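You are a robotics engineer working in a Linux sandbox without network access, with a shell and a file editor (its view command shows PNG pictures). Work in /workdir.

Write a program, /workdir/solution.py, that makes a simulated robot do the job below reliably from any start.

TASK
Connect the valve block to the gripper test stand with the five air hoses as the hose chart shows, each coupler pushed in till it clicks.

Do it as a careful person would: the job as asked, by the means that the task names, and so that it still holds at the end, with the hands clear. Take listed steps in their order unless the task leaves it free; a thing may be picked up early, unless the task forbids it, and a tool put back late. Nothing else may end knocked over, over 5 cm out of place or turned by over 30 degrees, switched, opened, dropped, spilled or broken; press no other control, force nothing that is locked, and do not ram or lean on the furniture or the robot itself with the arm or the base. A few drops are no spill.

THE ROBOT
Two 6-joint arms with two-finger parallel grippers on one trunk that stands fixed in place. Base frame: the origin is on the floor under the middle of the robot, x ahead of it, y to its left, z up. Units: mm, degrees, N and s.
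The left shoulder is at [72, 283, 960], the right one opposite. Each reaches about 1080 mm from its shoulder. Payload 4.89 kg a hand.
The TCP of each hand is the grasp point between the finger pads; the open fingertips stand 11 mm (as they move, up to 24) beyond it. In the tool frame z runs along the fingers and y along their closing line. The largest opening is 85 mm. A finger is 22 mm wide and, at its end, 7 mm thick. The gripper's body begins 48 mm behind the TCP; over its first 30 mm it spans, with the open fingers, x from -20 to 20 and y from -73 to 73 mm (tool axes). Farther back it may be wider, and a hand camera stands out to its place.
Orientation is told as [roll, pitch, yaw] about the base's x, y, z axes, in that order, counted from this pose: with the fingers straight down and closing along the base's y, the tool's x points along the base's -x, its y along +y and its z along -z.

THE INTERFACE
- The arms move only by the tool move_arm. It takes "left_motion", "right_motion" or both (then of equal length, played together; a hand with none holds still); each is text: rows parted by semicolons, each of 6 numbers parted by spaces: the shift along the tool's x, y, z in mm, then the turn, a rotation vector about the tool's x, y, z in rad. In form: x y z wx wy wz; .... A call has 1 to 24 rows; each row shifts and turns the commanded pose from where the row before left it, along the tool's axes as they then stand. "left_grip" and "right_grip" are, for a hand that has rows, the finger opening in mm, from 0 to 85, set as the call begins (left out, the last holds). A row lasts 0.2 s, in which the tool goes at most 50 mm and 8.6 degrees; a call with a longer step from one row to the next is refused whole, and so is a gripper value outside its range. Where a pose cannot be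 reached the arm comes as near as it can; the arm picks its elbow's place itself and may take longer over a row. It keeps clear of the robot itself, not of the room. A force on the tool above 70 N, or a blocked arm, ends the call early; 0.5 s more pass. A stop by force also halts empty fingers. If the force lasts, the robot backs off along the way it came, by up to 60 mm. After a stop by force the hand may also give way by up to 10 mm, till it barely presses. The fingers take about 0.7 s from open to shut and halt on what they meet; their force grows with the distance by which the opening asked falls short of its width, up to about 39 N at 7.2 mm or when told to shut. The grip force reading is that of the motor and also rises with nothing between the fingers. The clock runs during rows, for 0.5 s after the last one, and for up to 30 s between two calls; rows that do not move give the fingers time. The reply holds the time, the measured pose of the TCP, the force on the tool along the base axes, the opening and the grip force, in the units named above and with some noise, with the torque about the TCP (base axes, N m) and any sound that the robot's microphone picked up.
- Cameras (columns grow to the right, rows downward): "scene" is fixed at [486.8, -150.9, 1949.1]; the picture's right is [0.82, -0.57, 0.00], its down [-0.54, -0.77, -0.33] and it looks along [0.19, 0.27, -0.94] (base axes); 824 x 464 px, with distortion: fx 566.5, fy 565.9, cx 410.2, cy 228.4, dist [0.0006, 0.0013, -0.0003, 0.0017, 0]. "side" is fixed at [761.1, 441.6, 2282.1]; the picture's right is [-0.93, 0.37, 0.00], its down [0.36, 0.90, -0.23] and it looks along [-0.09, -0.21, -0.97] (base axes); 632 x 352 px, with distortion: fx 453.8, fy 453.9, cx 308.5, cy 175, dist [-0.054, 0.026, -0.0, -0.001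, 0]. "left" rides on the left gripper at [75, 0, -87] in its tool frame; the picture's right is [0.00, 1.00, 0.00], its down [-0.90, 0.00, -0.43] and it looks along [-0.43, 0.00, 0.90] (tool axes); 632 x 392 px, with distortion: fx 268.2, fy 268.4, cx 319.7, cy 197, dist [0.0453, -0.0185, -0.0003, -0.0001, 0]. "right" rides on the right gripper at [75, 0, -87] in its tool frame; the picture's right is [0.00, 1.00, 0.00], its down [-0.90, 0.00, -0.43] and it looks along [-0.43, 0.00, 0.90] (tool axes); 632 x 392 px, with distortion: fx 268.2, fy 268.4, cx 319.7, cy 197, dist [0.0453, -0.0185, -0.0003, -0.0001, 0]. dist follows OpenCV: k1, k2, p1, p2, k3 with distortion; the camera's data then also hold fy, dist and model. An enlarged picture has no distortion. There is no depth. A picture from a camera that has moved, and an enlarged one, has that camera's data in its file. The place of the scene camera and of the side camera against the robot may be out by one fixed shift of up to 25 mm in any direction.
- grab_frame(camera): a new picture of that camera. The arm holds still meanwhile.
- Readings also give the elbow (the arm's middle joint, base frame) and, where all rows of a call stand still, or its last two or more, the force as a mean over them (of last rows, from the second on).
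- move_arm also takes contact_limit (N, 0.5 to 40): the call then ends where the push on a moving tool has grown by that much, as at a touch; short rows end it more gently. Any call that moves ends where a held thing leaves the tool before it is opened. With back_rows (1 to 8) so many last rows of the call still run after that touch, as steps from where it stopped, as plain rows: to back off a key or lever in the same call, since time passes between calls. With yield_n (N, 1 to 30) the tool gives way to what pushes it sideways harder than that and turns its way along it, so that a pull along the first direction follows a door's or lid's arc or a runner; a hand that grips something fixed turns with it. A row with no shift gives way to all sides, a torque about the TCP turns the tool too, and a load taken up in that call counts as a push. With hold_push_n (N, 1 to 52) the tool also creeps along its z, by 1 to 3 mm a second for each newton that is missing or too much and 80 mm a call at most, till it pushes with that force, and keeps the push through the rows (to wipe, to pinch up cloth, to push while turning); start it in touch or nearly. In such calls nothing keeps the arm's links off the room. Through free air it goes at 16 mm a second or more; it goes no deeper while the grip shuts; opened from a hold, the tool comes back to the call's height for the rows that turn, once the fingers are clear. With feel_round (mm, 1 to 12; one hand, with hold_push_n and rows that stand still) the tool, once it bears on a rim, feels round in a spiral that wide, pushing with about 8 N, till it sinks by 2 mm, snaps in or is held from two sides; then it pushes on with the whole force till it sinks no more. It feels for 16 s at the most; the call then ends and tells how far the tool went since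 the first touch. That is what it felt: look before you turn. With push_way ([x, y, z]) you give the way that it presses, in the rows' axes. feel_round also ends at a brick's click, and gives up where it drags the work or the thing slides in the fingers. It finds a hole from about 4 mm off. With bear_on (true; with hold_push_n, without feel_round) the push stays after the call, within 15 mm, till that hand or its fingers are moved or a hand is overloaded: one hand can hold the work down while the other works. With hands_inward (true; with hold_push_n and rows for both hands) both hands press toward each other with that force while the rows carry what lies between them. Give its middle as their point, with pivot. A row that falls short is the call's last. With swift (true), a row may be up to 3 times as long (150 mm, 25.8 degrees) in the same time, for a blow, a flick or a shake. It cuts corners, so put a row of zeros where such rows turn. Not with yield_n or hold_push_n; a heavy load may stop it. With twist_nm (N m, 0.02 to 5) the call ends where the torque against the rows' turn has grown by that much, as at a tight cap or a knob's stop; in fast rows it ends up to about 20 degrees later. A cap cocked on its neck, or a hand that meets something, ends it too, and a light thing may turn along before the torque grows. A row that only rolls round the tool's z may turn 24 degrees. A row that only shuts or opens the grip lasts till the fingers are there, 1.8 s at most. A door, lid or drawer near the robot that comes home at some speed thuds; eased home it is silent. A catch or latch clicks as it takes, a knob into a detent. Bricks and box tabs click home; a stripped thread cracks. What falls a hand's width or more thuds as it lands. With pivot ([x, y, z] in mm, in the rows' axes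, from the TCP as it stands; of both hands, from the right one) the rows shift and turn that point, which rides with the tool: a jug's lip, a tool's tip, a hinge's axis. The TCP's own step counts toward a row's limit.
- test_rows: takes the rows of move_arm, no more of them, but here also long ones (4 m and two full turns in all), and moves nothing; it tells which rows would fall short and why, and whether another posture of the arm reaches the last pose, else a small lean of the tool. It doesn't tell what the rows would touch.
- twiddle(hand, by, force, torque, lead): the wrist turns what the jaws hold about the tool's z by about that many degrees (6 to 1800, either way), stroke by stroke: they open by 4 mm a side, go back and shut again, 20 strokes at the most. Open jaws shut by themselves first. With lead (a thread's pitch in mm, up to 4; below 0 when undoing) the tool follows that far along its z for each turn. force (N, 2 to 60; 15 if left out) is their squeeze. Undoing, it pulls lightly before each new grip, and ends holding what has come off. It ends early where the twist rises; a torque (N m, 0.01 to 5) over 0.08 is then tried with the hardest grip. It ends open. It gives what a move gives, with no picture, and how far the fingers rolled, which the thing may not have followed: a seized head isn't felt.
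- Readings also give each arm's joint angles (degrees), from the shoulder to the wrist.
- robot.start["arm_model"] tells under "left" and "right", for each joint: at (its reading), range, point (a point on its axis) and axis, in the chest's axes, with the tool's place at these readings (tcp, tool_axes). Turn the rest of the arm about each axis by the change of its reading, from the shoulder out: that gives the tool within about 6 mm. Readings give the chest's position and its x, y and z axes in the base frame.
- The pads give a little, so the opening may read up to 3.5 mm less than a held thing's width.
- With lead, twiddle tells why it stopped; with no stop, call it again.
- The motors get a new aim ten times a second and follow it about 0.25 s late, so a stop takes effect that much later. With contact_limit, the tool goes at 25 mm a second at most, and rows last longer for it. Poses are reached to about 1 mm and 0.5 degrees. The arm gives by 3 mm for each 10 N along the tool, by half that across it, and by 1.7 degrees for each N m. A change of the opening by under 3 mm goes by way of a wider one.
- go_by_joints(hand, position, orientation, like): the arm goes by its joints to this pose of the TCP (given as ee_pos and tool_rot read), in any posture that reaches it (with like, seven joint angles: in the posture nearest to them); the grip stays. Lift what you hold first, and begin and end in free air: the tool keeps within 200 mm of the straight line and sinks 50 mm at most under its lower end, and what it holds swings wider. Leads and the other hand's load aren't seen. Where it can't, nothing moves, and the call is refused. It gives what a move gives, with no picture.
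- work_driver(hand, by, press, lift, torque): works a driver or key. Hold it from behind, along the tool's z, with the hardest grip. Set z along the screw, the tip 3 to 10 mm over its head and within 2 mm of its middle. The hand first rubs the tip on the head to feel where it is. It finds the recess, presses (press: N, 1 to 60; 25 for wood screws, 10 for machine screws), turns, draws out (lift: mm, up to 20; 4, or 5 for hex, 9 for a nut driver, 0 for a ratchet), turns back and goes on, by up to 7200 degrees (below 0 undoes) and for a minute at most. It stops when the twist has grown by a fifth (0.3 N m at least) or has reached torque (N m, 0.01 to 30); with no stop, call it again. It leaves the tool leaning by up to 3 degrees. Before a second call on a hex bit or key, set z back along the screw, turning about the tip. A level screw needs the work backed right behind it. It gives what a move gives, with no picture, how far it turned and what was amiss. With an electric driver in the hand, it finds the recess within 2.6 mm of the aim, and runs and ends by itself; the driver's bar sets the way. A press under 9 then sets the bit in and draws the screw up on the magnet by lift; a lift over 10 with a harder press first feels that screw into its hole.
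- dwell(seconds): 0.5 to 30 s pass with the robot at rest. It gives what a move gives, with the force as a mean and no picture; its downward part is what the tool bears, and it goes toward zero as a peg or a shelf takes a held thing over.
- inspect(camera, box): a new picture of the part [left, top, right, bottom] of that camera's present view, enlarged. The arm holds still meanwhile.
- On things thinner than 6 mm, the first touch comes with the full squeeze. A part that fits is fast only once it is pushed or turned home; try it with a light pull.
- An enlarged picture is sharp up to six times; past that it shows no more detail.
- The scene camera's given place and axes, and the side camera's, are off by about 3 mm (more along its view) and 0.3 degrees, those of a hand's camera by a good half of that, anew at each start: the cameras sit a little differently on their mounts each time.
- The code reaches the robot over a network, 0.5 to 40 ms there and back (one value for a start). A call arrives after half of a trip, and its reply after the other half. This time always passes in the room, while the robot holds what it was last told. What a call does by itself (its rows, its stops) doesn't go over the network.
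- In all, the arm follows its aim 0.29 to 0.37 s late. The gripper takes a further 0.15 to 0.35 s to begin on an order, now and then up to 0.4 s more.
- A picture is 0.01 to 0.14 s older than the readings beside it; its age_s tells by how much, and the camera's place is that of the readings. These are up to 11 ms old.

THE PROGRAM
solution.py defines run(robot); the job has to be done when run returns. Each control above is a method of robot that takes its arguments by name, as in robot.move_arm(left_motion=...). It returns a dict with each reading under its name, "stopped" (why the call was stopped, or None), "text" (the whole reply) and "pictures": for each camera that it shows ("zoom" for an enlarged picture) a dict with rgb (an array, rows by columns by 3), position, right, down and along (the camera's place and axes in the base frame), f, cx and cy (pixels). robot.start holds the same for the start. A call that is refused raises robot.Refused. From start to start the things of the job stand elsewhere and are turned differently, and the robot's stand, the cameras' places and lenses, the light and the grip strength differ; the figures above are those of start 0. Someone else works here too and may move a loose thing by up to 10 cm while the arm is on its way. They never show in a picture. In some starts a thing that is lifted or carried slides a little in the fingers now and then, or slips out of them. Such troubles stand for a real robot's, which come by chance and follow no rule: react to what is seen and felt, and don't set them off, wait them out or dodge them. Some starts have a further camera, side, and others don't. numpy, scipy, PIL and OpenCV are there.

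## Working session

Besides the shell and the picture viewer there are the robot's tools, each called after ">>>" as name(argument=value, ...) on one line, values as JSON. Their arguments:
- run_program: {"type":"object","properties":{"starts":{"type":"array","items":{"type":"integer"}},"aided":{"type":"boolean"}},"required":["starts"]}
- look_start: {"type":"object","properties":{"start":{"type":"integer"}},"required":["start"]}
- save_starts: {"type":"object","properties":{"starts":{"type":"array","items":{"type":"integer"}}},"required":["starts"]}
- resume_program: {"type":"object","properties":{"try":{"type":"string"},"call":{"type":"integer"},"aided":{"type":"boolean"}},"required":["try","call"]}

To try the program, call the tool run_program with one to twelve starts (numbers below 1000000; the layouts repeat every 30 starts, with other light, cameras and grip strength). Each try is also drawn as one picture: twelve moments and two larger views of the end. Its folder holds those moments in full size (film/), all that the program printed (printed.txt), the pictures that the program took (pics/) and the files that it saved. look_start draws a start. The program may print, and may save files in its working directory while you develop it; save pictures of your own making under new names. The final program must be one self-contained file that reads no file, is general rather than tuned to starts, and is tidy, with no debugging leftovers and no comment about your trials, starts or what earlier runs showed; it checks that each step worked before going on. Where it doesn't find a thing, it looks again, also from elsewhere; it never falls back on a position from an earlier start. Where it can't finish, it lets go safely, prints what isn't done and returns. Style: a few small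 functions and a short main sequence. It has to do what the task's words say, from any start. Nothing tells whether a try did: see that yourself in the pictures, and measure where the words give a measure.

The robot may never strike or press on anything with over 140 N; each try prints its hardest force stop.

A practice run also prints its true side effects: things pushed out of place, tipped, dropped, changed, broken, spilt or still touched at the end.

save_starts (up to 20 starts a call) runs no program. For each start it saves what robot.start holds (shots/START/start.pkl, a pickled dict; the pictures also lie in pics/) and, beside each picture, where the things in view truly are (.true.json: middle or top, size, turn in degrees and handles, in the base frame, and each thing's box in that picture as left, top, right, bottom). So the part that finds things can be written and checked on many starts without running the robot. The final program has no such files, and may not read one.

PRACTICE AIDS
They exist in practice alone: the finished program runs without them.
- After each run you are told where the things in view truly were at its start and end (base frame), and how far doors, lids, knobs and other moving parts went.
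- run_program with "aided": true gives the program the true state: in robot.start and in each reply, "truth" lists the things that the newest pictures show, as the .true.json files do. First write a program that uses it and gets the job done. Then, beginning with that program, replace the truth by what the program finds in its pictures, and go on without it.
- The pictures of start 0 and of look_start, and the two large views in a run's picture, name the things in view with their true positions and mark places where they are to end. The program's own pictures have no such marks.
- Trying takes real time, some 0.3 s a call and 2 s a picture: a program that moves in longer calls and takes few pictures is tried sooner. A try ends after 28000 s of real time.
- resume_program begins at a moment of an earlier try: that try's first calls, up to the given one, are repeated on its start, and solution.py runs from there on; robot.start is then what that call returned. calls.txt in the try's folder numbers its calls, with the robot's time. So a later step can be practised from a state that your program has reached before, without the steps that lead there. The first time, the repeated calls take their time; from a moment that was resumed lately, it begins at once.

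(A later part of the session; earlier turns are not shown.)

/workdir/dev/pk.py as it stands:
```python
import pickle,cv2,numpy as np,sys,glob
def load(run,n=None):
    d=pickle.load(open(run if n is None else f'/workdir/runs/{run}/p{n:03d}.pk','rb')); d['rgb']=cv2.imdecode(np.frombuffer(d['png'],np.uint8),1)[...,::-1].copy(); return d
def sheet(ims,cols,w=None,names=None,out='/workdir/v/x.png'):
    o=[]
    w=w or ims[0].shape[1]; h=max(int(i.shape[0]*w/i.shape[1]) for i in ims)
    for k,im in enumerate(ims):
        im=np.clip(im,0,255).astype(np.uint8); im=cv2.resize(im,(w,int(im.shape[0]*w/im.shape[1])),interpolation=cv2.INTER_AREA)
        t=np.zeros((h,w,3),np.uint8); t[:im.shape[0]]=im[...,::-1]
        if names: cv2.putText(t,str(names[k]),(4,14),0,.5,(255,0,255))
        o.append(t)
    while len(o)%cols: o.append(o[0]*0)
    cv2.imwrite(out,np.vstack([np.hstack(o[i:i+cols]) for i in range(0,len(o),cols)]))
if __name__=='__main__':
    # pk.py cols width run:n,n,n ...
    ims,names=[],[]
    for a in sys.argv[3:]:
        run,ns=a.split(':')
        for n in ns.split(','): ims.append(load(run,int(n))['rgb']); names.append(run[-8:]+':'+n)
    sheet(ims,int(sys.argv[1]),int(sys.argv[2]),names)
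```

View /workdir/v/x.png

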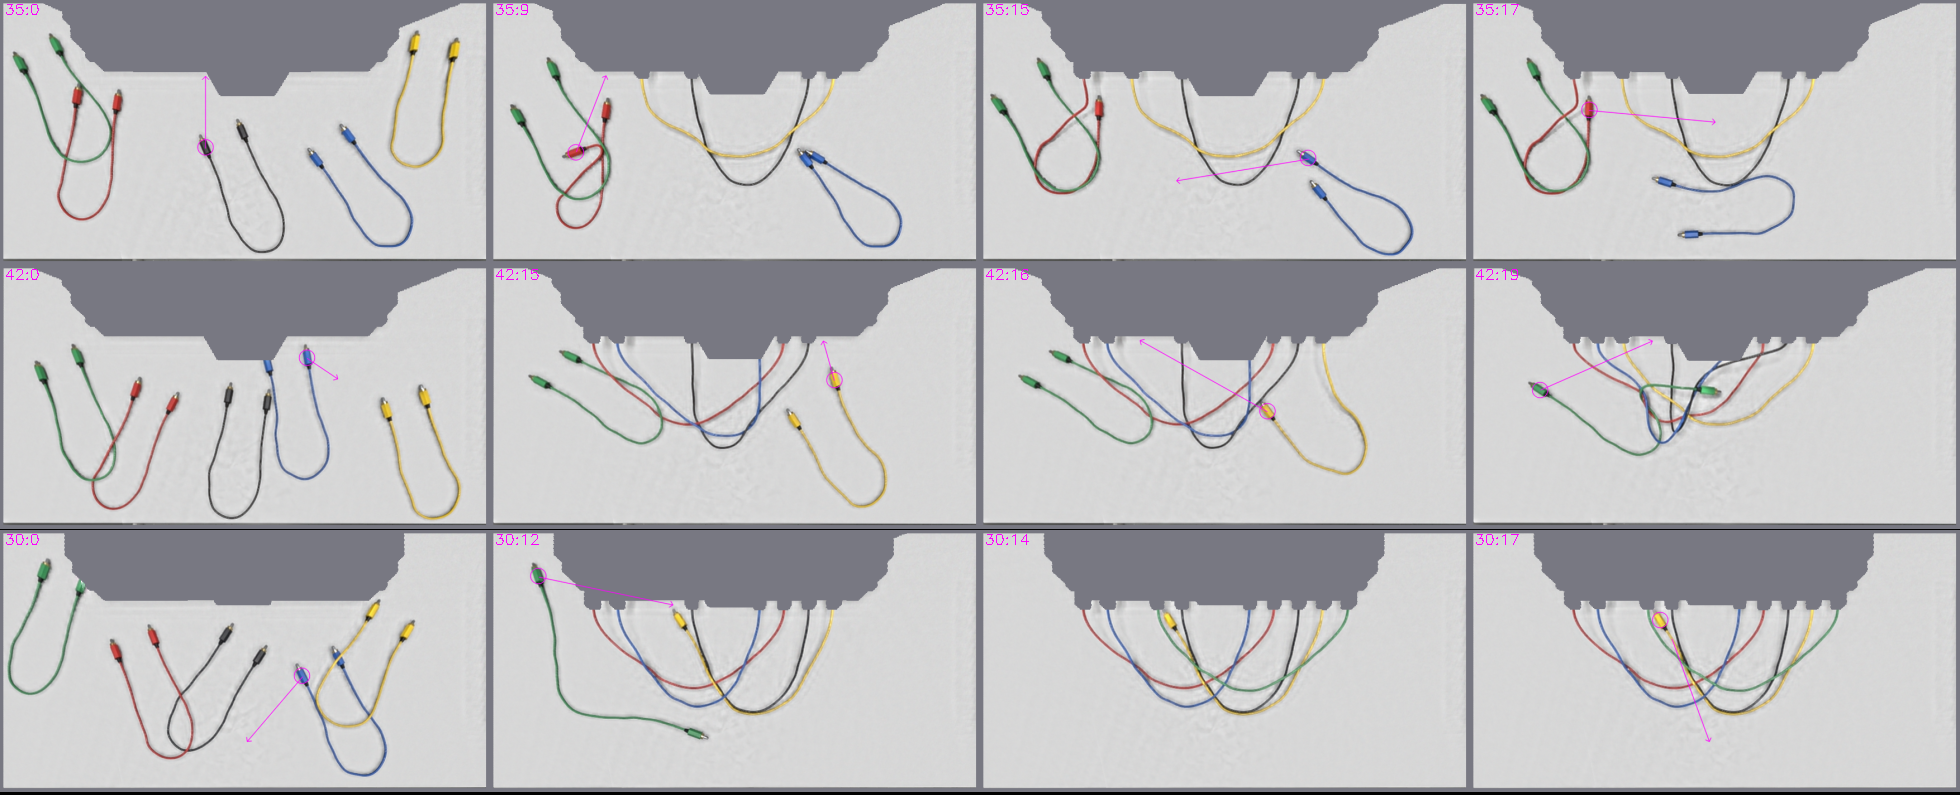

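```bash
cd /workdir; grep -v "^  \[" runs/021_start142/log.txt | sed -n '/MOVE 17/,/MOVE 34/p' | cut -c1-220; echo; for d in runs/0{17,18,19,20,21}_start*; do awk -v d=$d '/^MOVE/{m=$0} /left the tool|slipped/{ if (m!~/raised 3/) print d, substr(m,1,110), "|", substr($0,1,20)}' $d/log.txt; done | grep -v "| *\[" | cut -c1-200 | head -30
```

```text
MOVE 17 ('green', 1) left [809.5 364.1 866.3] 63 behind 2.0 0 0 0 raised 0 to (array([731.9,  58.8, 866.3]), -89, 64.0) green 
   closer [809.1 364.2 866.3] 63 was [809.5 364.1 866.3] 63 room 13.0 was 13.0 gap 5.9
   down [-0.8 -0.6  0.   0.5  0.6  0. ]
ENDS green0:741,373,58 green1:740,75,-98
MOVE 18 ('green', 1) left [740.2  76.8 866.3] -98 behind 2.0 0 0 0 raised 3.6 to (array([657.3, -46.3, 866.3]), -101, 64.0) green 
   closer [731.   71.8 866.3] -87 was [740.2  76.8 866.3] -98 room -2.0 was 8.5 gap 41.4
TROUBLE it does not lie as expected
ENDS green0:741,373,58 green1:741,75,-97
MOVE 19 ('green', 0) left [740.4 371.2 866.3] 58 behind 2.0 6 0 0 raised 0 to None green 
   closer [739.8 372.4 866.3] 57 was [740.4 371.2 866.3] 58 room 13.0 was 13.0 gap 42.4
   down [-0.   0.3 -0.2  0.  -0.2  0.1]
   before [-3.6 -0.1 -0.2]
   pushed [11.8 -1.1 -0.1] {'snap'}
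ENDS green1:740,74,-98
MOVE 20 ('green', 1) right [740.2  75.8 866.3] -98 behind 2.0 0 0 0 raised 3.6 to (array([ 762. , -151.2,  866.3]), -91, 64.0) green 
   closer [731.1  70.8 866.3] -87 was [740.2  75.8 866.3] -98 room -2.0 was 9.0 gap 30.5
TROUBLE it does not lie as expected
ENDS green1:740,75,-97
IDLE
ENDS green1:737,70,-94
MOVE 22 ('green', 1) right [737.1  71.8 866.3] -94 behind 2.0 7 0 0 raised 3.6 to (array([ 762.1, -166.2,  866.3]), -94, 64.0) green 
   closer [731.9  73.8 866.3] -88 was [737.1  71.8 866.3] -94 room -2.0 was 8.0 gap 8.6
TROUBLE it does not lie as expected
ENDS green1:737,70,-94
MOVE 23 ('green', 1) left [695.  211.7 866.3] -9 behind 170.0 0 0 0 raised 0 to (array([682.8, 280.6, 866.3]), -49, 8) green 
   closer [694.9 210.7 866.3] -6 was [695.  211.7 866.3] -9 room 15.0 was 16.5 gap 86.4
   down [ 0.4  0.   0.  -0.2 -0.  -0.2]
ENDS green1:741,78,-94
MOVE 24 ('green', 1) right [741.1  79.8 866.3] -94 behind 2.0 0 0 0 raised 3.6 to (array([ 762. , -151.2,  866.3]), -91, 64.0) green 
   closer [736.4  77.8 866.3] -82 was [741.1  79.8 866.3] -94 room -2.0 was 8.0 gap 22.5
TROUBLE it does not lie as expected
ENDS green1:741,78,-94
MOVE 25 ('green', 1) left [743.8 127.7 866.3] -96 behind 50.0 0 0 0 raised 0 to (array([714.3, 295.2, 866.3]), -83, 50) green 
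   closer [734.  129.3 866.3] -99 was [743.8 127.7 866.3] -96 room -2.0 was 7.0 gap 20.3
TROUBLE it does not lie as expected
ENDS green1:741,78,-94
IDLE
ENDS green1:739,76,-89
MOVE 27 ('green', 1) left [740.4 125.7 866.3] -96 behind 50.0 0 0 0 raised 0 to (array([710.9, 293.1, 866.3]), -83, 50) green 
   closer [734.5 126.6 866.3] -99 was [740.4 125.7 866.3] -96 room -0.5 was 4.0 gap 19.8
TROUBLE it does not lie as expected
ENDS green1:740,77,-88
IDLE
ENDS green1:741,78,-94
MOVE 29 ('green', 1) right [740.8  80.1 866.3] -94 behind 2.0 0 0 0 raised 3.6 to (array([ 762. , -151.2,  866.3]), -91, 64.0) green 
   closer [736.2  78.1 866.3] -82 was [740.8  80.1 866.3] -94 room -2.0 was 9.0 gap 22.4
TROUBLE it does not lie as expected
ENDS green1:741,78,-94
MOVE 30 ('green', 1) left [743.1 128.  866.3] -95 behind 50.0 0 0 0 raised 0 to (array([713.5, 295.4, 866.3]), -83, 50) green 
   closer [734.2 129.3 866.3] -98 was [743.1 128.  866.3] -95 room -2.0 was 6.0 gap 20.2
TROUBLE it does not lie as expected
ENDS green1:740,78,-95
IDLE
ENDS green1:741,78,-93
MOVE 32 ('green', 1) right [741.   79.8 866.3] -93 behind 2.0 0 0 0 raised 0 to (array([ 762. , -151.2,  866.3]), -91, 64.0) green crowding
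   closer [736.4  77.8 866.3] -83 was [741.   79.8 866.3] -93 room -17.0 was -8.0 gap 23.8
   down [ 0.4 -0.1  5.  -0.1 -0.1  0.3]
TROUBLE the fingers met something
ENDS green1:732,81,-87
MOVE 33 ('green', 1) right [731.8  82.8 866.3] -87 behind 2.0 7 0 0 raised 3.6 to (array([ 762.1, -166.2,  866.3]), -94, 64.0) green crowding
   closer [729.6  85.8 866.3] -86 was [731.8  82.8 866.3] -87 room -2.0 was 7.0 gap 4.3
   down [ 0.1 -0.4 -0.4  0.1  0.  -0.2]
ENDS green1:719,-73,-65
MOVE 34 ('green', 1) right [718.1 -71.3 866.3] -65 behind 2.0 0 0 0 raised 3.6 to (array([ 762. , -151.2,  866.3]), -91, 64.0) green 
```

```bash
cd /workdir; grep -v "^  \[" runs/021_start142/log.txt | sed -n '/MOVE 34/,/MOVE 42/p' | cut -c1-220; python3 dev/replay.py 3 650 021_start142:17,18,33,34,35,36,37,38,45
```

```text
MOVE 34 ('green', 1) right [718.1 -71.3 866.3] -65 behind 2.0 0 0 0 raised 3.6 to (array([ 762. , -151.2,  866.3]), -91, 64.0) green 
   closer [717.7 -70.6 866.3] -65 was [718.1 -71.3 866.3] -65 room 7.0 was 8.0 gap 38.3
   down [ 0.2 -0.8  0.1  0.2  0.1 -0.1]
ENDS green1:729,-77,-61
MOVE 35 ('green', 1) right [728.5 -75.6 866.3] -61 behind 2.0 0 0 0 raised 3.6 to (array([ 762. , -151.2,  866.3]), -91, 64.0) green 
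   closer [728.  -75.  866.3] -61 was [728.5 -75.6 866.3] -61 room 7.0 was 7.0 gap 29.6
   down [ 0.1 -0.6  0.3 -0.1 -0.   0.3]
ENDS green1:730,-88,-67
MOVE 36 ('green', 1) left [707.5  16.  866.3] -112 behind 110.0 0 0 0 raised 0 to (array([571.2,  65.6, 866.3]), -72, 50) green 
TROUBLE it does not lie as expected
ENDS green1:729,-88,-67
MOVE 37 ('green', 1) right [728.5 -86.5 866.3] -67 behind 2.0 0 0 0 raised 3.6 to (array([ 762. , -151.2,  866.3]), -91, 64.0) green 
   closer [728.7 -86.6 866.3] -68 was [728.5 -86.5 866.3] -67 room 7.0 was 7.0 gap 29.1
   down [ 0.4 -0.7  0.1 -0.2 -0.  -0.2]
ENDS green1:729,-84,-68
MOVE 38 ('green', 1) left [704.3  19.8 866.3] -112 behind 110.0 0 0 0 raised 0 to (array([568.1,  69.4, 866.3]), -72, 50) green 
TROUBLE it does not lie as expected
ENDS green1:729,-83,-68
MOVE 39 ('green', 1) right [727.8 -81.4 866.3] -68 behind 2.0 0 0 0 raised 3.6 to (array([ 762. , -151.2,  866.3]), -91, 64.0) green 
   closer [728.4 -81.7 866.3] -68 was [727.8 -81.4 866.3] -68 room 7.0 was 7.0 gap 28.3
   down [ 0.5  0.3  0.   0.3 -0.   0.2]
ENDS green1:730,-85,-68
MOVE 40 ('green', 1) left [704.4  18.7 866.3] -110 behind 110.0 0 0 0 raised 0 to (array([568.1,  68.3, 866.3]), -70, 50) green 
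TROUBLE it does not lie as expected
ENDS green1:730,-85,-68
MOVE 41 ('green', 1) right [729.2 -83.4 866.3] -68 behind 2.0 0 0 0 raised 3.6 to (array([ 762. , -151.2,  866.3]), -91, 64.0) green 
   closer [729.1 -82.6 866.3] -68 was [729.2 -83.4 866.3] -68 room 7.0 was 7.0 gap 27.9
   down [ 0.1 -0.5  0.2  0.2 -0.1 -0.1]
ENDS green1:730,-84,-67
MOVE 42 ('green', 1) left [705.2  19.5 866.3] -111 behind 110.0 0 0 0 raised 0 to (array([569. ,  69.1, 866.3]), -71, 50) green 
['42:17', '42:18', '42:33', '42:34', '42:35', '42:36', '42:37', '42:38', '42:45']
```

View /workdir/v/x.png

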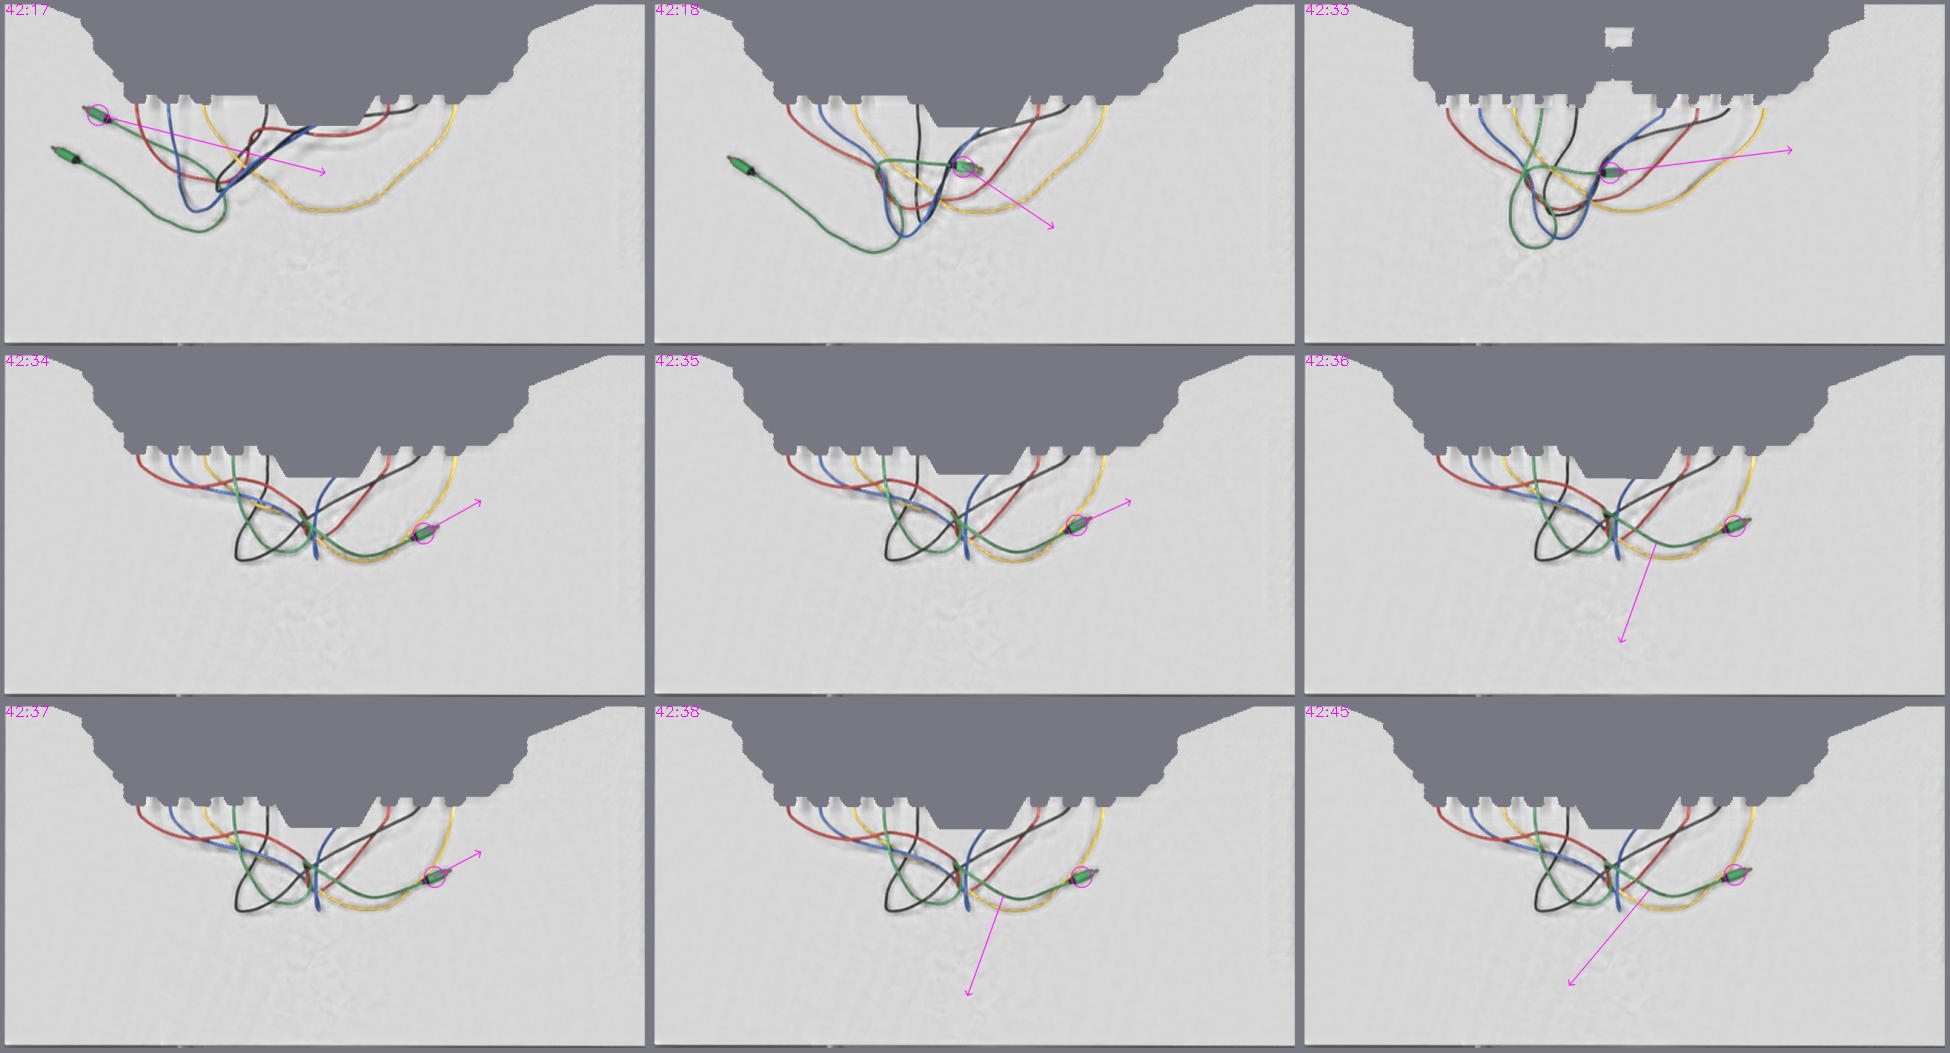

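```bash
cd /workdir; for r in 018 019 020; do python3 dev/sm.py $r | cut -c1-260; done; cat dev/cross.py
```

```text
018_start24  K0P R0P1P B0s K1Po | {} | seated 0 0 Stopped, as the left hand has no free way.  Not plugged in: blue at the test stand, blue at the valve block, green at the test stand, green at the valve block, yellow at the test stand, yellow at the valve bloc
018_start25  R0P B1P K1P B0h K0Pf B0P R1h(pop)1h B0Po R1h!1h1P!1h! | {'it does not lie as expected': 2, 'the left hand has no free way': 1} | seated 5 0.23 Stopped, as the left hand has no free way.  Not plugged in: green at the test stand, green at the valve 
018_start26  K1h1h B1P | {} | seated 0 0 Stopped, as the left hand has no free way.  Not plugged in: black at the test stand, black at the valve block, blue at the valve block, green at the test stand, green at the valve block, red at the test stand, red at th
018_start27  Y1P | {} | seated 0 0 Stopped, as the left hand has no free way.  Not plugged in: black at the test stand, black at the valve block, blue at the test stand, blue at the valve block, green at the test stand, green at the valve block, red at the tes
018_start28  G1s R0P B0h K0P B0h K1P R1P B1Po G0P B0P Y0s1P0P G1Po | {} | seated 0 0 Stopped, as the left hand has no free way.  Not plugged in: none that is known.
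018_start30  K0P R0P1s1P B0s1s K1P | {} | seated 0 0 Stopped, as the left hand has no free way.  Not plugged in: blue at the test stand, blue at the valve block, green at the test stand, green at the valve block, yellow at the test stand, yellow at the valve b
018_start31  R0P1P K0P B0s K1P B0P1P Y0s! | {'the left hand has no free way': 1} | seated 0 0 Stopped, as the left hand has no free way.  Not plugged in: green at the test stand, green at the valve block, yellow at the test stand, yellow at the valve block.
018_start33  R0P K0P R1Po K1h B0s! | {'the left hand has no free way': 1} | seated 0 0 Stopped, as the left hand has no free way.  Not plugged in: black at the test stand, blue at the test stand, blue at the valve block, green at the test stand, green at the v
018_start34  K0P! | {'the left hand has no free way': 1} | seated 0 0 the left hand has no free way.  Not plugged in: black at the test stand, black at the valve block, blue at the test stand, blue at the valve block, green at the test stand, green at the valv
018_start35  R0P! | {'the left hand has no free way': 1} | seated 0 0 the left hand has no free way.  Not plugged in: black at the test stand, black at the valve block, blue at the test stand, blue at the valve block, green at the test stand, green at the valv
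019_start36  K0P1P R0P B0s R1P B1P0P Y0s1s0P1P G1s0P1Po | {} | seated 10 0.79 OK
019_start38  R0P K0P B0h K1P R1P B0P1h' Y1P B1h1P G1h Y0s! G1s0P Y0s! G1P Y0s!___0s!___0s!___0s!___0s!___0s!___0s!___0s!___0s!___0s!___0s!___ | {'it does not lie as expected': 13} | seated 0 0 Stopped, as too many moves went wrong.  Not plugged in: yellow at t
019_start40  K0P R0P B0s K1P R1P B0P1h1h'1h1h'1h! Y0s1P0Po G1h1h1P__ B1h!__1h!__1h!__1h!__1h!__1h!__1h!__1h!__1h!__1h!__1h!__1h!__1h!__1h!_ | {'it does not lie as expected': 15} | seated 0 0 Stopped, as too many moves went wrong.  Not plugged in: blue at the t
019_start44  R0P K1s B1P! R1s K0P B1s0s K1P B1P R1s B0h0P R1h1h!1h1h1h1h1h!1h1h1h(pop)0h0P1h1P Y0s(slip)c1P0h0P G1s0P!0h0P1P | {'it does not lie as expected': 4} | seated 15 0.29 OK
019_start45  K0P1P R0h0P1h1P B0s1P0P G1s0P1P Y0h'0h0P1P | {} | seated 10 0.77 OK
019_start46  R1P K0P R0P B0s K1P B0P1P G1s0P1P Y0s!0h!0h | {'it does not lie as expected': 1, 'the fingers met something': 1} | seated 0 0 Stopped, as the left hand has no free way.  Not plugged in: yellow at the test stand, yellow at the valve block.
019_start50  K0P R0P B0s R1P B1P0P K1h1P Y0s1s1P0P G1h____ | {} | seated 0 0 Stopped, as no way was found to get at the remaining ends.  Not plugged in: green at the test stand, green at the valve block.
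019_start52  R0P K0P1h1h B1P R1h! B0h'0P K1P R1P Y0s1h1P0h'0P G1s0P1P | {'it does not lie as expected': 1} | seated 10 0.71 OK
019_start54  K0P R0P1P B0s K1P B0P1P Y0s1h!1h1P0P G1h1s0P1h1P | {'it does not lie as expected': 1} | seated 10 0.79 OK
019_start55  R0P B1P K1Pf B0h0P! R1h B0s K0P B0P R1h1P G1s0P1s1P Y0h0h0P1P | {'it does not lie as expected': 1} | seated 10 0.82 OK
019_start57  Y1P B0h' K0P G1s R0P K1s R1P G0P Y0s B1P0P K1P Y0P G1P | {} | seated 10 0.74 OK
019_start60  K0P R0P1s1P B0s1s K1P B0P1P G1s! Y0h0s'1s1P0P G1h1s0P1P | {'it does not lie as expected': 1} | seated 10 0.8 OK
020_start68  | {} | seated 0 0 the right hand did not arrive.  Not plugged in: black at the test stand, black at the valve block, blue at the test stand, blue at the valve block, green at the test stand, green at the valve block, red at the test stand, red at 
020_start69  B1s0s K0P B1r(slip)! K1P R0P1Po B1r!1h' Y0s1h'1P0Po B0P1P G1s0P1P | {'it slipped out of the fingers': 1, 'the fingers met something': 1} | seated 10 0.75 OK
020_start70  B0s K0P1P R0P1P Y0s B1r Y1P0P B1P0P G1h1s0P1P | {} | seated 10 0.69 OK
020_start74  R1s B1s K1h0P1r1s'!1r' R1h' K1s R0r! | {'it does not lie as expected': 1, 'the fingers met something': 1} | seated 0 0 Stopped, as the right hand did not arrive.  Not plugged in: black at the test stand, blue at the test stand, blue at the valve b
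020_start75  K0P1P Y0h'0s1s0P1P R0r1r(slip)!0P1Po B0s1P0P G1s0P1Po | {'it slipped out of the fingers': 1} | seated 10 0.76 OK
020_start76  R1s B0s K1r0P1P R0P1P B0P1P Y0h0s1h1Pf0P G1s0P1P | {} | seated 10 0.78 OK
020_start80  B1s K0P1r!1h1P B0s0s R0P1P B0r1P0Po!0Po! Y0s B0s! Y1s B0s0h0Po!0h0Po!0r0P Y1P'0P G1h1h1s0P1P | {'the fingers met something': 1, 'the coupler did not get into its port': 4, 'it does not lie as expected': 1} | seated 10 0.77 OK
020_start82  B1s'!1r'!1h K1r(slip)!0P1r(slip)!1P R0P1P B1h' | {'the fingers met something': 1, 'it slipped out of the fingers': 3} | seated 0 0 Stopped, as the right hand did not arrive.  Not plugged in: blue at the test stand, blue at the valve block, green a
020_start85  B0s1s K0P1P R0P1Po B1P0P Y0h0s1s1P0P G1s0P1Po | {} | seated 10 0.79 OK
020_start86  R1s K0h1r B0s K0r0P1P | {} | seated 0 0 Stopped, as the right hand did not arrive.  Not plugged in: blue at the test stand, blue at the valve block, green at the test stand, green at the valve block, red at the test stand, red at the valve block, 
020_start89  K1r!1h0P1r1P R0s B1s0P1s1Po R0P1P Y0s1P0Po G1s0P1P | {'it does not lie as expected': 1} | seated 10 0.78 OK
020_start90  B0s1s' | {} | seated 0 0 the right hand did not arrive.  Not plugged in: black at the test stand, black at the valve block, blue at the test stand, blue at the valve block, green at the test stand, green at the valve block, red at the test stand, 
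import sys; sys.path.insert(0,'dev')
from replay import *
import os
best={}
for d in sorted(glob.glob('runs/01[89]_start*')+glob.glob('runs/02*_start*')):
    n=int(d.split('start')[1]); 
    if 'ENDS' in open(d+'/log.txt').read(): best[n%30]=d[5:]
print(sorted(best))
ims,names=[],[]
for lay,run in sorted(best.items()):
    k,plan,line,rest=next(states(run)); plan.load()
    for a,b in itertools.combinations(COLOURS,2):
        A,B=plan.ends_of(a),plan.ends_of(b)
        if not A or not B: continue
        h1,h2=A[0].hose,B[0].hose
        d=apart(h1[:,None],h2[None]).min(1)
        idx=[i for i in range(len(d)) if d[i]<5 and d[i]==d[max(0,i-4):i+5].min()]
        for i in idx:
            P=grid(h1[i]-(0,0,3),-AHEAD,np.arange(-20,20,.3),-LEFT,np.arange(-20,20,.3))
            v=max(plan.views[:2],key=lambda v:v.sees(P).mean()); im=v.sample(P); ims.append(im*200/np.percentile(im,80)); names.append(f'{lay} {a[:3]}{i}')
pk.sheet(ims,12,150,names)
```

```bash
cd /workdir; python3 dev/replay.py 3 650 021_start134:0 021_start140:0 021_start145:0 020_start82:0,5,8,12,14,16
```

```text
['34:0', '40:0', '45:0', '82:0', '82:5', '82:8']
```

View /workdir/v/x.png

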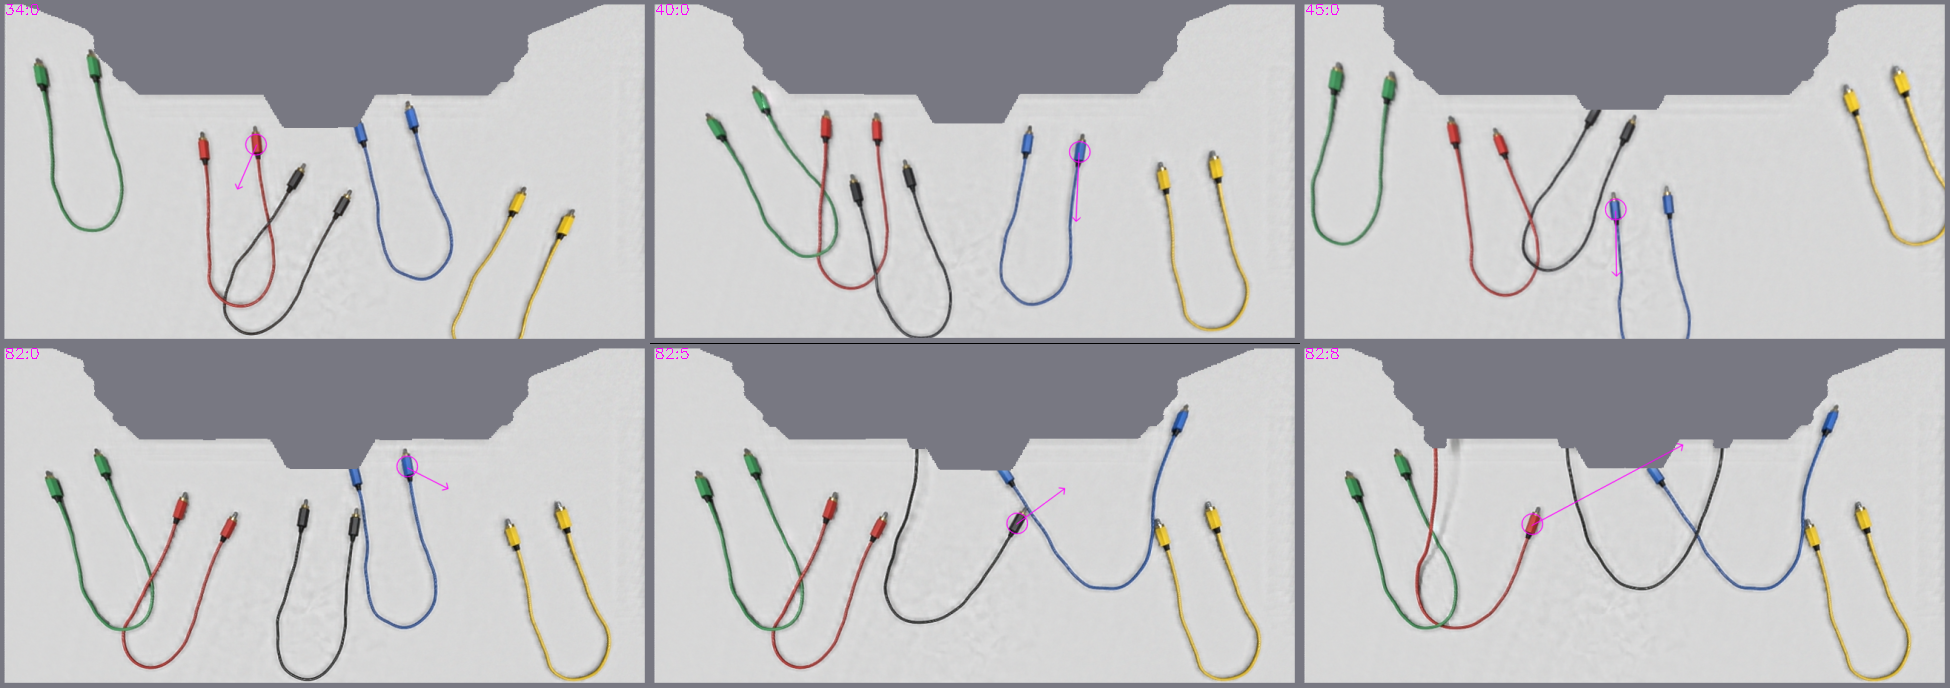

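```bash
cd /workdir; grep -v "^  \[" runs/021_start135/log.txt | sed -n '/MOVE 10 /,/MOVE 14 /p' | cut -c1-200; echo; grep -v "^  \[" runs/021_start130/log.txt | sed -n '/MOVE 11 /,$p' | cut -c1-200 | grep -v seated | head -90
```

```text
MOVE 10 ('red', 1) left [766.9 286.6 865.9] -1 behind 2.0 6 0 0 raised 0 to None red blue green 
   closer [766.9 287.7 865.9] -3 was [766.9 286.6 865.9] -1 room 10.0 was 13.0 gap 28.5
   down [ 1.9 -1.6  4.9 -0.1  0.7 -0.1]
TROUBLE the fingers met something
ENDS red1:769,284,-1 green0:775,461,37 green1:838,382,27 blue0:679,-68,37 blue1:682,-87,61
MOVE 11 ('red', 1) left [766.9 283.6 865.9] -1 behind 2.0 0 0 0 raised 3.6 to (array([746.3,  59.5, 865.9]), -73, 64.0) red blue green 
   closer [767.9 285.6 865.9] -1 was [766.9 283.6 865.9] -1 room 10.0 was 20.5 gap 24.2
   down [ 1.8  1.9  4.7  0.3 -0.3  0. ]
TROUBLE the fingers met something
ENDS red1:769,284,-2 green0:776,461,36 green1:838,382,26 blue0:679,-67,39 blue1:683,-86,60
MOVE 12 ('blue', 0) left [638.6 -96.9 865.9] 33 behind 50.0 0 0 -180 raised 0 to (array([ 584.9, -141.8,  865.9]), 39, 8) red blue green 
   closer [639.1 -97.7 865.9] 33 was [638.6 -96.9 865.9] 33 room 15.0 was 15.5 gap 10.9
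   down [ 0.9  0.6  0.5 -0.2  0.1  0.2]
ENDS red1:769,284,-2 green0:775,461,36 green1:838,381,26 blue0:681,-90,56 blue1:622,-108,42
MOVE 13 ('red', 1) left [766.9 283.6 865.9] -2 behind 2.0 6 0 0 raised 0 to None red blue green 
   closer [767.9 285.7 865.9] -1 was [766.9 283.6 865.9] -2 room -5.0 was 6.0 gap 27.8
TROUBLE it does not lie as expected
ENDS red1:769,284,-2 green0:776,461,36 green1:839,382,26 blue0:681,-90,56 blue1:623,-109,39
MOVE 14 ('red', 1) left [766.9 283.7 865.9] -2 behind 2.0 0 0 0 raised 3.6 to (array([746.3,  59.5, 865.9]), -73, 64.0) red blue green 

MOVE 11 ('green', 1) left [748.3 365.2 865.4] -24 behind 2.0 0 0 0 raised 0 to (array([550.5, 133. , 865.4]), -110, 64.0) yellow green 
   closer [750.5 366.6 865.4] -22 was [748.3 365.2 865.4] -24 room 13.0 was 13.0 gap 22.3
   down [-0.1 -0.2  0.9 -0.  -0.  -0.3]
ENDS yellow0:753,157,33 green0:831,410,19 green1:549,130,-110
MOVE 12 ('green', 0) left [829.3 409.2 865.4] 19 behind 2.0 6 0 0 raised 0 to None yellow green 
   closer [829.5 410.9 865.4] 18 was [829.3 409.2 865.4] 19 room 13.0 was 13.0 gap 3.2
   down [-1.2  0.1  0.7 -0.2 -0.2  0. ]
   before [-4.2 -0.1 -0.1]
   pushed [ 6.9  0.5 -0.6] set()
   pushed on [13.6  0.6 -1.4] {'snap'}
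ENDS yellow0:752,157,30 green1:548,111,-84
MOVE 13 ('green', 1) left [547.8 113.2 865.4] -84 behind 2.0 6 0 0 raised 0 to None yellow green 
   closer [548.5 112.3 865.4] -84 was [547.8 113.2 865.4] -84 room 13.0 was 13.0 gap 139.6
   down [ 0.4  0.9  0.9 -0.5  0.7  0.5]
   before [-3.5 -0.2 -0.4]
   pushed [11.1  0.8 -0.9] {'snap'}
ENDS yellow0:752,156,29
IDLE
ENDS yellow0:751,157,34
IDLE
ENDS yellow0:753,157,37
IDLE
ENDS yellow0:752,156,30
MOVE 17 ('yellow', 0) left [717.9 135.4 865.4] 33 behind 40.0 0 0 0 raised 0 to (array([534.7,  68.7, 865.4]), 22, 50) yellow crowding
   closer [718.4 134.5 865.4] 30 was [717.9 135.4 865.4] 33 room -9.0 was -8.0 gap 9.1
   down [ 0.2 -0.2  4.7  0.2  0.1 -0.6]
TROUBLE the fingers met something
ENDS yellow0:746,153,33
MOVE 18 ('yellow', 0) right [705.2 124.9 865.4] 31 behind 50.0 0 0 0 raised 0 to (array([521.9,  58.2, 865.4]), 23, 50) yellow crowding
   closer [705.2 124.9 865.4] 31 was [705.2 124.9 865.4] 31 room -7.0 was -7.0 gap 19.8
   down [-0.7  1.2  4.4 -0.2  0.   0.4]
TROUBLE the fingers met something
ENDS yellow0:746,153,33
MOVE 19 ('yellow', 0) left [688.1 114.2 865.4] 28 behind 70.0 0 0 0 raised 0 to (array([504.8,  47.6, 865.4]), 24, 50) yellow crowding
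   closer [688.1 114.2 865.4] 28 was [688.1 114.2 865.4] 28 room -10.0 was -10.0 gap 46.9
   down [ 0.5  0.7  6.2 -0.6 -0.2  0.2]
TROUBLE the fingers met something
ENDS yellow0:746,153,34
MOVE 20 ('yellow', 0) left [670.5 104.3 865.4] 26 behind 90.0 0 0 0 raised 0 to (array([487.3,  37.6, 865.4]), 24, 50) yellow crowding
   closer [670.5 104.3 865.4] 26 was [670.5 104.3 865.4] 26 room -10.0 was -10.0 gap 60.8
   down [ 1.7  1.   4.9 -0.1  0.2 -0.1]
TROUBLE the fingers met something
ENDS yellow0:746,153,34
MOVE 21 ('yellow', 0) left [652.7  95.4 865.4] 29 behind 110.0 0 0 0 raised 0 to (array([557.7,  95.4, 865.4]), 17, 50) yellow crowding
   closer [653.2  94.5 865.4] 32 was [652.7  95.4 865.4] 29 room -10.0 was -10.0 gap 69.0
   down [-0.8  0.3  8.5 -0.1 -0.2  0.1]
TROUBLE the fingers met something
ENDS yellow0:746,153,34
MOVE 22 ('yellow', 0) left [636.   84.1 865.4] 34 behind 130.0 0 0 -180 raised 0 to (array([505.8, -25.1, 865.4]), 37, 50) yellow crowding
   closer [636.6  83.3 865.4] 34 was [636.   84.1 865.4] 34 room -9.0 was -10.0 gap 56.9
   down [ 1.   0.5  8.6  0.4 -0.5  0. ]
TROUBLE the fingers met something
ENDS yellow0:746,153,33
MOVE 23 ('yellow', 0) right [603.7  60.9 865.4] 43 behind 170.0 0 0 0 raised 0 to (array([569.2,  32. , 865.4]), 34, 8) yellow crowding
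   closer [603.7  60.9 865.4] 43 was [603.7  60.9 865.4] 43 room 0.0 was -2.0 gap 104.0
   down [ 0.6  0.2  0.8  0.3 -0.1  0. ]
ENDS yellow0:735,147,36
MOVE 24 ('yellow', 0) left [603.6  57.3 865.4] 40 behind 160.0 0 0 0 raised 0 to (array([582.7, -60.8, 865.4]), 54, 50) yellow 
   closer [604.2  56.6 865.4] 40 was [603.6  57.3 865.4] 40 room 16.5 was 9.0 gap 105.8
   down [-0.3  0.5  0.7 -0.3 -0.3  0.2]
ENDS yellow0:723,143,51
IDLE
ENDS yellow0:723,142,48
IDLE
ENDS yellow0:725,143,48
MOVE 27 ('yellow', 0) right [591.3  23.5 865.4] 53 behind 180.0 0 0 0 raised 0 to (array([ 561.8, -143.9,  865.4]), 60, 50) yellow 
   closer [592.1  22.9 865.4] 56 was [591.3  23.5 865.4] 53 room 26.5 was 3.0 gap 110.0
   down [ 1.   0.1  0.9 -0.  -0.2  0.4]
ENDS yellow0:703,141,54
IDLE
ENDS yellow0:703,140,54
IDLE
ENDS yellow0:704,142,53
MOVE 30 ('yellow', 0) left [703.  140.  865.4] 53 behind 2.0 6 0 0 raised 0 to None yellow 
   closer [702.9 138.8 865.4] 54 was [703.  140.  865.4] 53 room -17.0 was 13.0 gap 14.1
TROUBLE it does not lie as expected
ENDS yellow0:703,141,53
MOVE 31 ('yellow', 0) left [701.6 139.9 865.4] 53 behind 2.0 0 0 0 raised 3.6 to (array([550.2, 144.2, 865.4]), 100, 64.0) yellow 
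   closer [702.5 138.6 865.4] 53 was [701.6 139.9 865.4] 53 room -2.0 was 28.0 gap 11.9
TROUBLE it does not lie as expected
ENDS yellow0:703,141,54
IDLE
ENDS yellow0:703,140,53
MOVE 33 ('yellow', 0) left [701.6 138.5 865.4] 53 behind 2.0 0 0 0 raised 0 to (array([550.2, 144.2, 865.4]), 100, 64.0) yellow crowding
   closer [702.5 138.3 865.4] 54 was [701.6 138.5 865.4] 53 room -17.0 was 13.0 gap 9.1
   down [-1.5  0.3  0.8 -0.1 -0.7  0.2]
   clings [ 3.6 -0.2 -0.4]
ENDS yellow0:642,144,70
MOVE 34 ('yellow', 0) left [641.8 142.1 865.4] 70 behind 2.0 0 0 0 raised 3.6 to (array([550.3, 159.2, 865.4]), 103, 64.0) yellow 
   closer [642.1 141.4 865.4] 70 was [641.8 142.1 865.4] 70 room 8.0 was 8.0 gap 59.7
```

```bash
cd /workdir; sed -n '/MOVE 10 /,/MOVE 12 /p' runs/021_start135/log.txt | cut -c1-260; grep SETUP runs/021_start135/log.txt | cut -c1-250
```

```text
MOVE 10 ('red', 1) left [766.9 286.6 865.9] -1 behind 2.0 6 0 0 raised 0 to None red blue green 
  [208] t=477 l rows=10 {'left_grip': 20.0} [767.5, 286.7, 1003.3] [-0.3, -6.3, -0.9] f [0.73, 0.76, -0.34] w 20.2 0.0 head pan, tilt: [1.4, 40.8]
  [209] picture 53 left None
   closer [766.9 287.7 865.9] -3 was [766.9 286.6 865.9] -1 room 10.0 was 13.0 gap 28.5
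  [210] t=480 l rows=7  [764.4, 287.6, 903.4] [-0.2, -6.4, -3.1] f [-0.4, -0.6, 1.1] w 20.2 0.0 head pan, tilt: [1.4, 40.8]
  [211] t=481 l rows=2  [765.6, 287.5, 900.0] [-0.2, -6.4, -3.1] f [1.0, -0.4, 2.0] w 20.2 0.1 head pan, tilt: [1.4, 40.8]
  [212] t=483 l rows=12 {'contact_limit': 3} [766.8, 286.2, 889.8] [-0.1, -6.7, -3.1] f [2.3, -0.8, 3.1] w 20.2 0.2 head pan, tilt: [1.4, 40.8] stopped in row 9 (left hand): the force on the tool changed by as much as was asked; the commanded pose now li
   down [ 1.9 -1.6  4.9 -0.1  0.7 -0.1]
TROUBLE the fingers met something
  [213] t=487 l rows=13 {'contact_limit': 4} [765.8, 285.5, 950.0] [-0.2, -6.6, -3.1] f [-1.2, 1.4, -0.4] w 20.2 0.1 head pan, tilt: [1.4, 40.8]
  [214] t=490 l rows=12 {'contact_limit': 4} [766.4, 285.9, 1004.4] [-0.2, -6.6, -3.1] f [-0.5, -0.1, 0.1] w 20.2 0.1 head pan, tilt: [1.4, 40.8]
  [215] t=492 l rows=10 {'left_grip': 4} [659.6, 61.9, 1225.3] [0.0, 5.0, -0.1] f [-1.42, -0.4, 1.06] w 4.0 0.0 head pan, tilt: [1.4, 40.8]
  [216] picture 54 left [0, 0, 330, 290]
  [217] picture 55 left [302, 0, 632, 290]
ENDS red1:769,284,-1 green0:775,461,37 green1:838,382,27 blue0:679,-68,37 blue1:682,-87,61
MOVE 11 ('red', 1) left [766.9 283.6 865.9] -1 behind 2.0 0 0 0 raised 3.6 to (array([746.3,  59.5, 865.9]), -73, 64.0) red blue green 
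  [218] t=499 l rows=10 {'left_grip': 20.0} [768.5, 281.6, 1006.8] [-0.1, 0.4, -0.7] f [0.54, 0.26, -0.42] w 20.0 0.1 head pan, tilt: [1.4, 40.8]
  [219] picture 56 left None
   closer [767.9 285.6 865.9] -1 was [766.9 283.6 865.9] -1 room 10.0 was 20.5 gap 24.2
  [220] t=501 l rows=7  [765.6, 285.3, 906.1] [0.0, 0.4, -0.7] f [1.6, 0.3, 1.1] w 20.0 0.1 head pan, tilt: [1.4, 40.8]
  [221] t=502 l rows=2  [767.8, 286.5, 903.2] [0.0, 0.4, -0.7] f [0.2, -0.4, -0.7] w 20.0 0.0 head pan, tilt: [1.4, 40.8]
  [222] t=505 l rows=14 {'contact_limit': 3} [769.7, 287.5, 892.2] [0.0, 0.3, -0.7] f [0.5, 0.1, 1.6] w 20.0 0.1 head pan, tilt: [1.4, 40.8] stopped in row 10 (left hand): the force on the tool changed by as much as was asked; the commanded pose now l
   down [ 1.8  1.9  4.7  0.3 -0.3  0. ]
TROUBLE the fingers met something
  [223] t=510 l rows=24 {'contact_limit': 4} [769.2, 286.2, 1003.9] [0.0, 0.4, -0.7] f [-0.1, -0.1, -0.4] w 20.0 0.1 head pan, tilt: [1.4, 40.8]
  [224] t=513 l rows=10 {'left_grip': 4} [657.9, 63.7, 1225.3] [-0.3, 4.9, -0.3] f [-0.82, -0.55, 0.48] w 3.9 0.1 head pan, tilt: [1.4, 40.8]
  [225] picture 57 left [0, 0, 330, 290]
  [226] picture 58 left [302, 0, 632, 290]
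ENDS red1:769,284,-2 green0:776,461,36 green1:838,382,26 blue0:679,-67,39 blue1:683,-86,60
MOVE 12 ('blue', 0) left [638.6 -96.9 865.9] 33 behind 50.0 0 0 -180 raised 0 to (array([ 584.9, -141.8,  865.9]), 39, 8) red blue green 
SETUP [Block(middle=array([844.9, 210.5, 910. ]), yaw=np.float64(-0.004942650309321289)), Block(middle=array([844.9, -59.4, 909.8]), yaw=np.float64(-0.015973543338373614))] [ 1.3 -1.   0.7  0.2  0.1 -0.1] [ 0.7 -0.3 -2.5  0.2  0.   0. ] {('red', 0): 
```

```bash
cd /workdir; python3 dev/pk.py 2 900 021_start135:53,54,56,52
```

```text
(no output)
```

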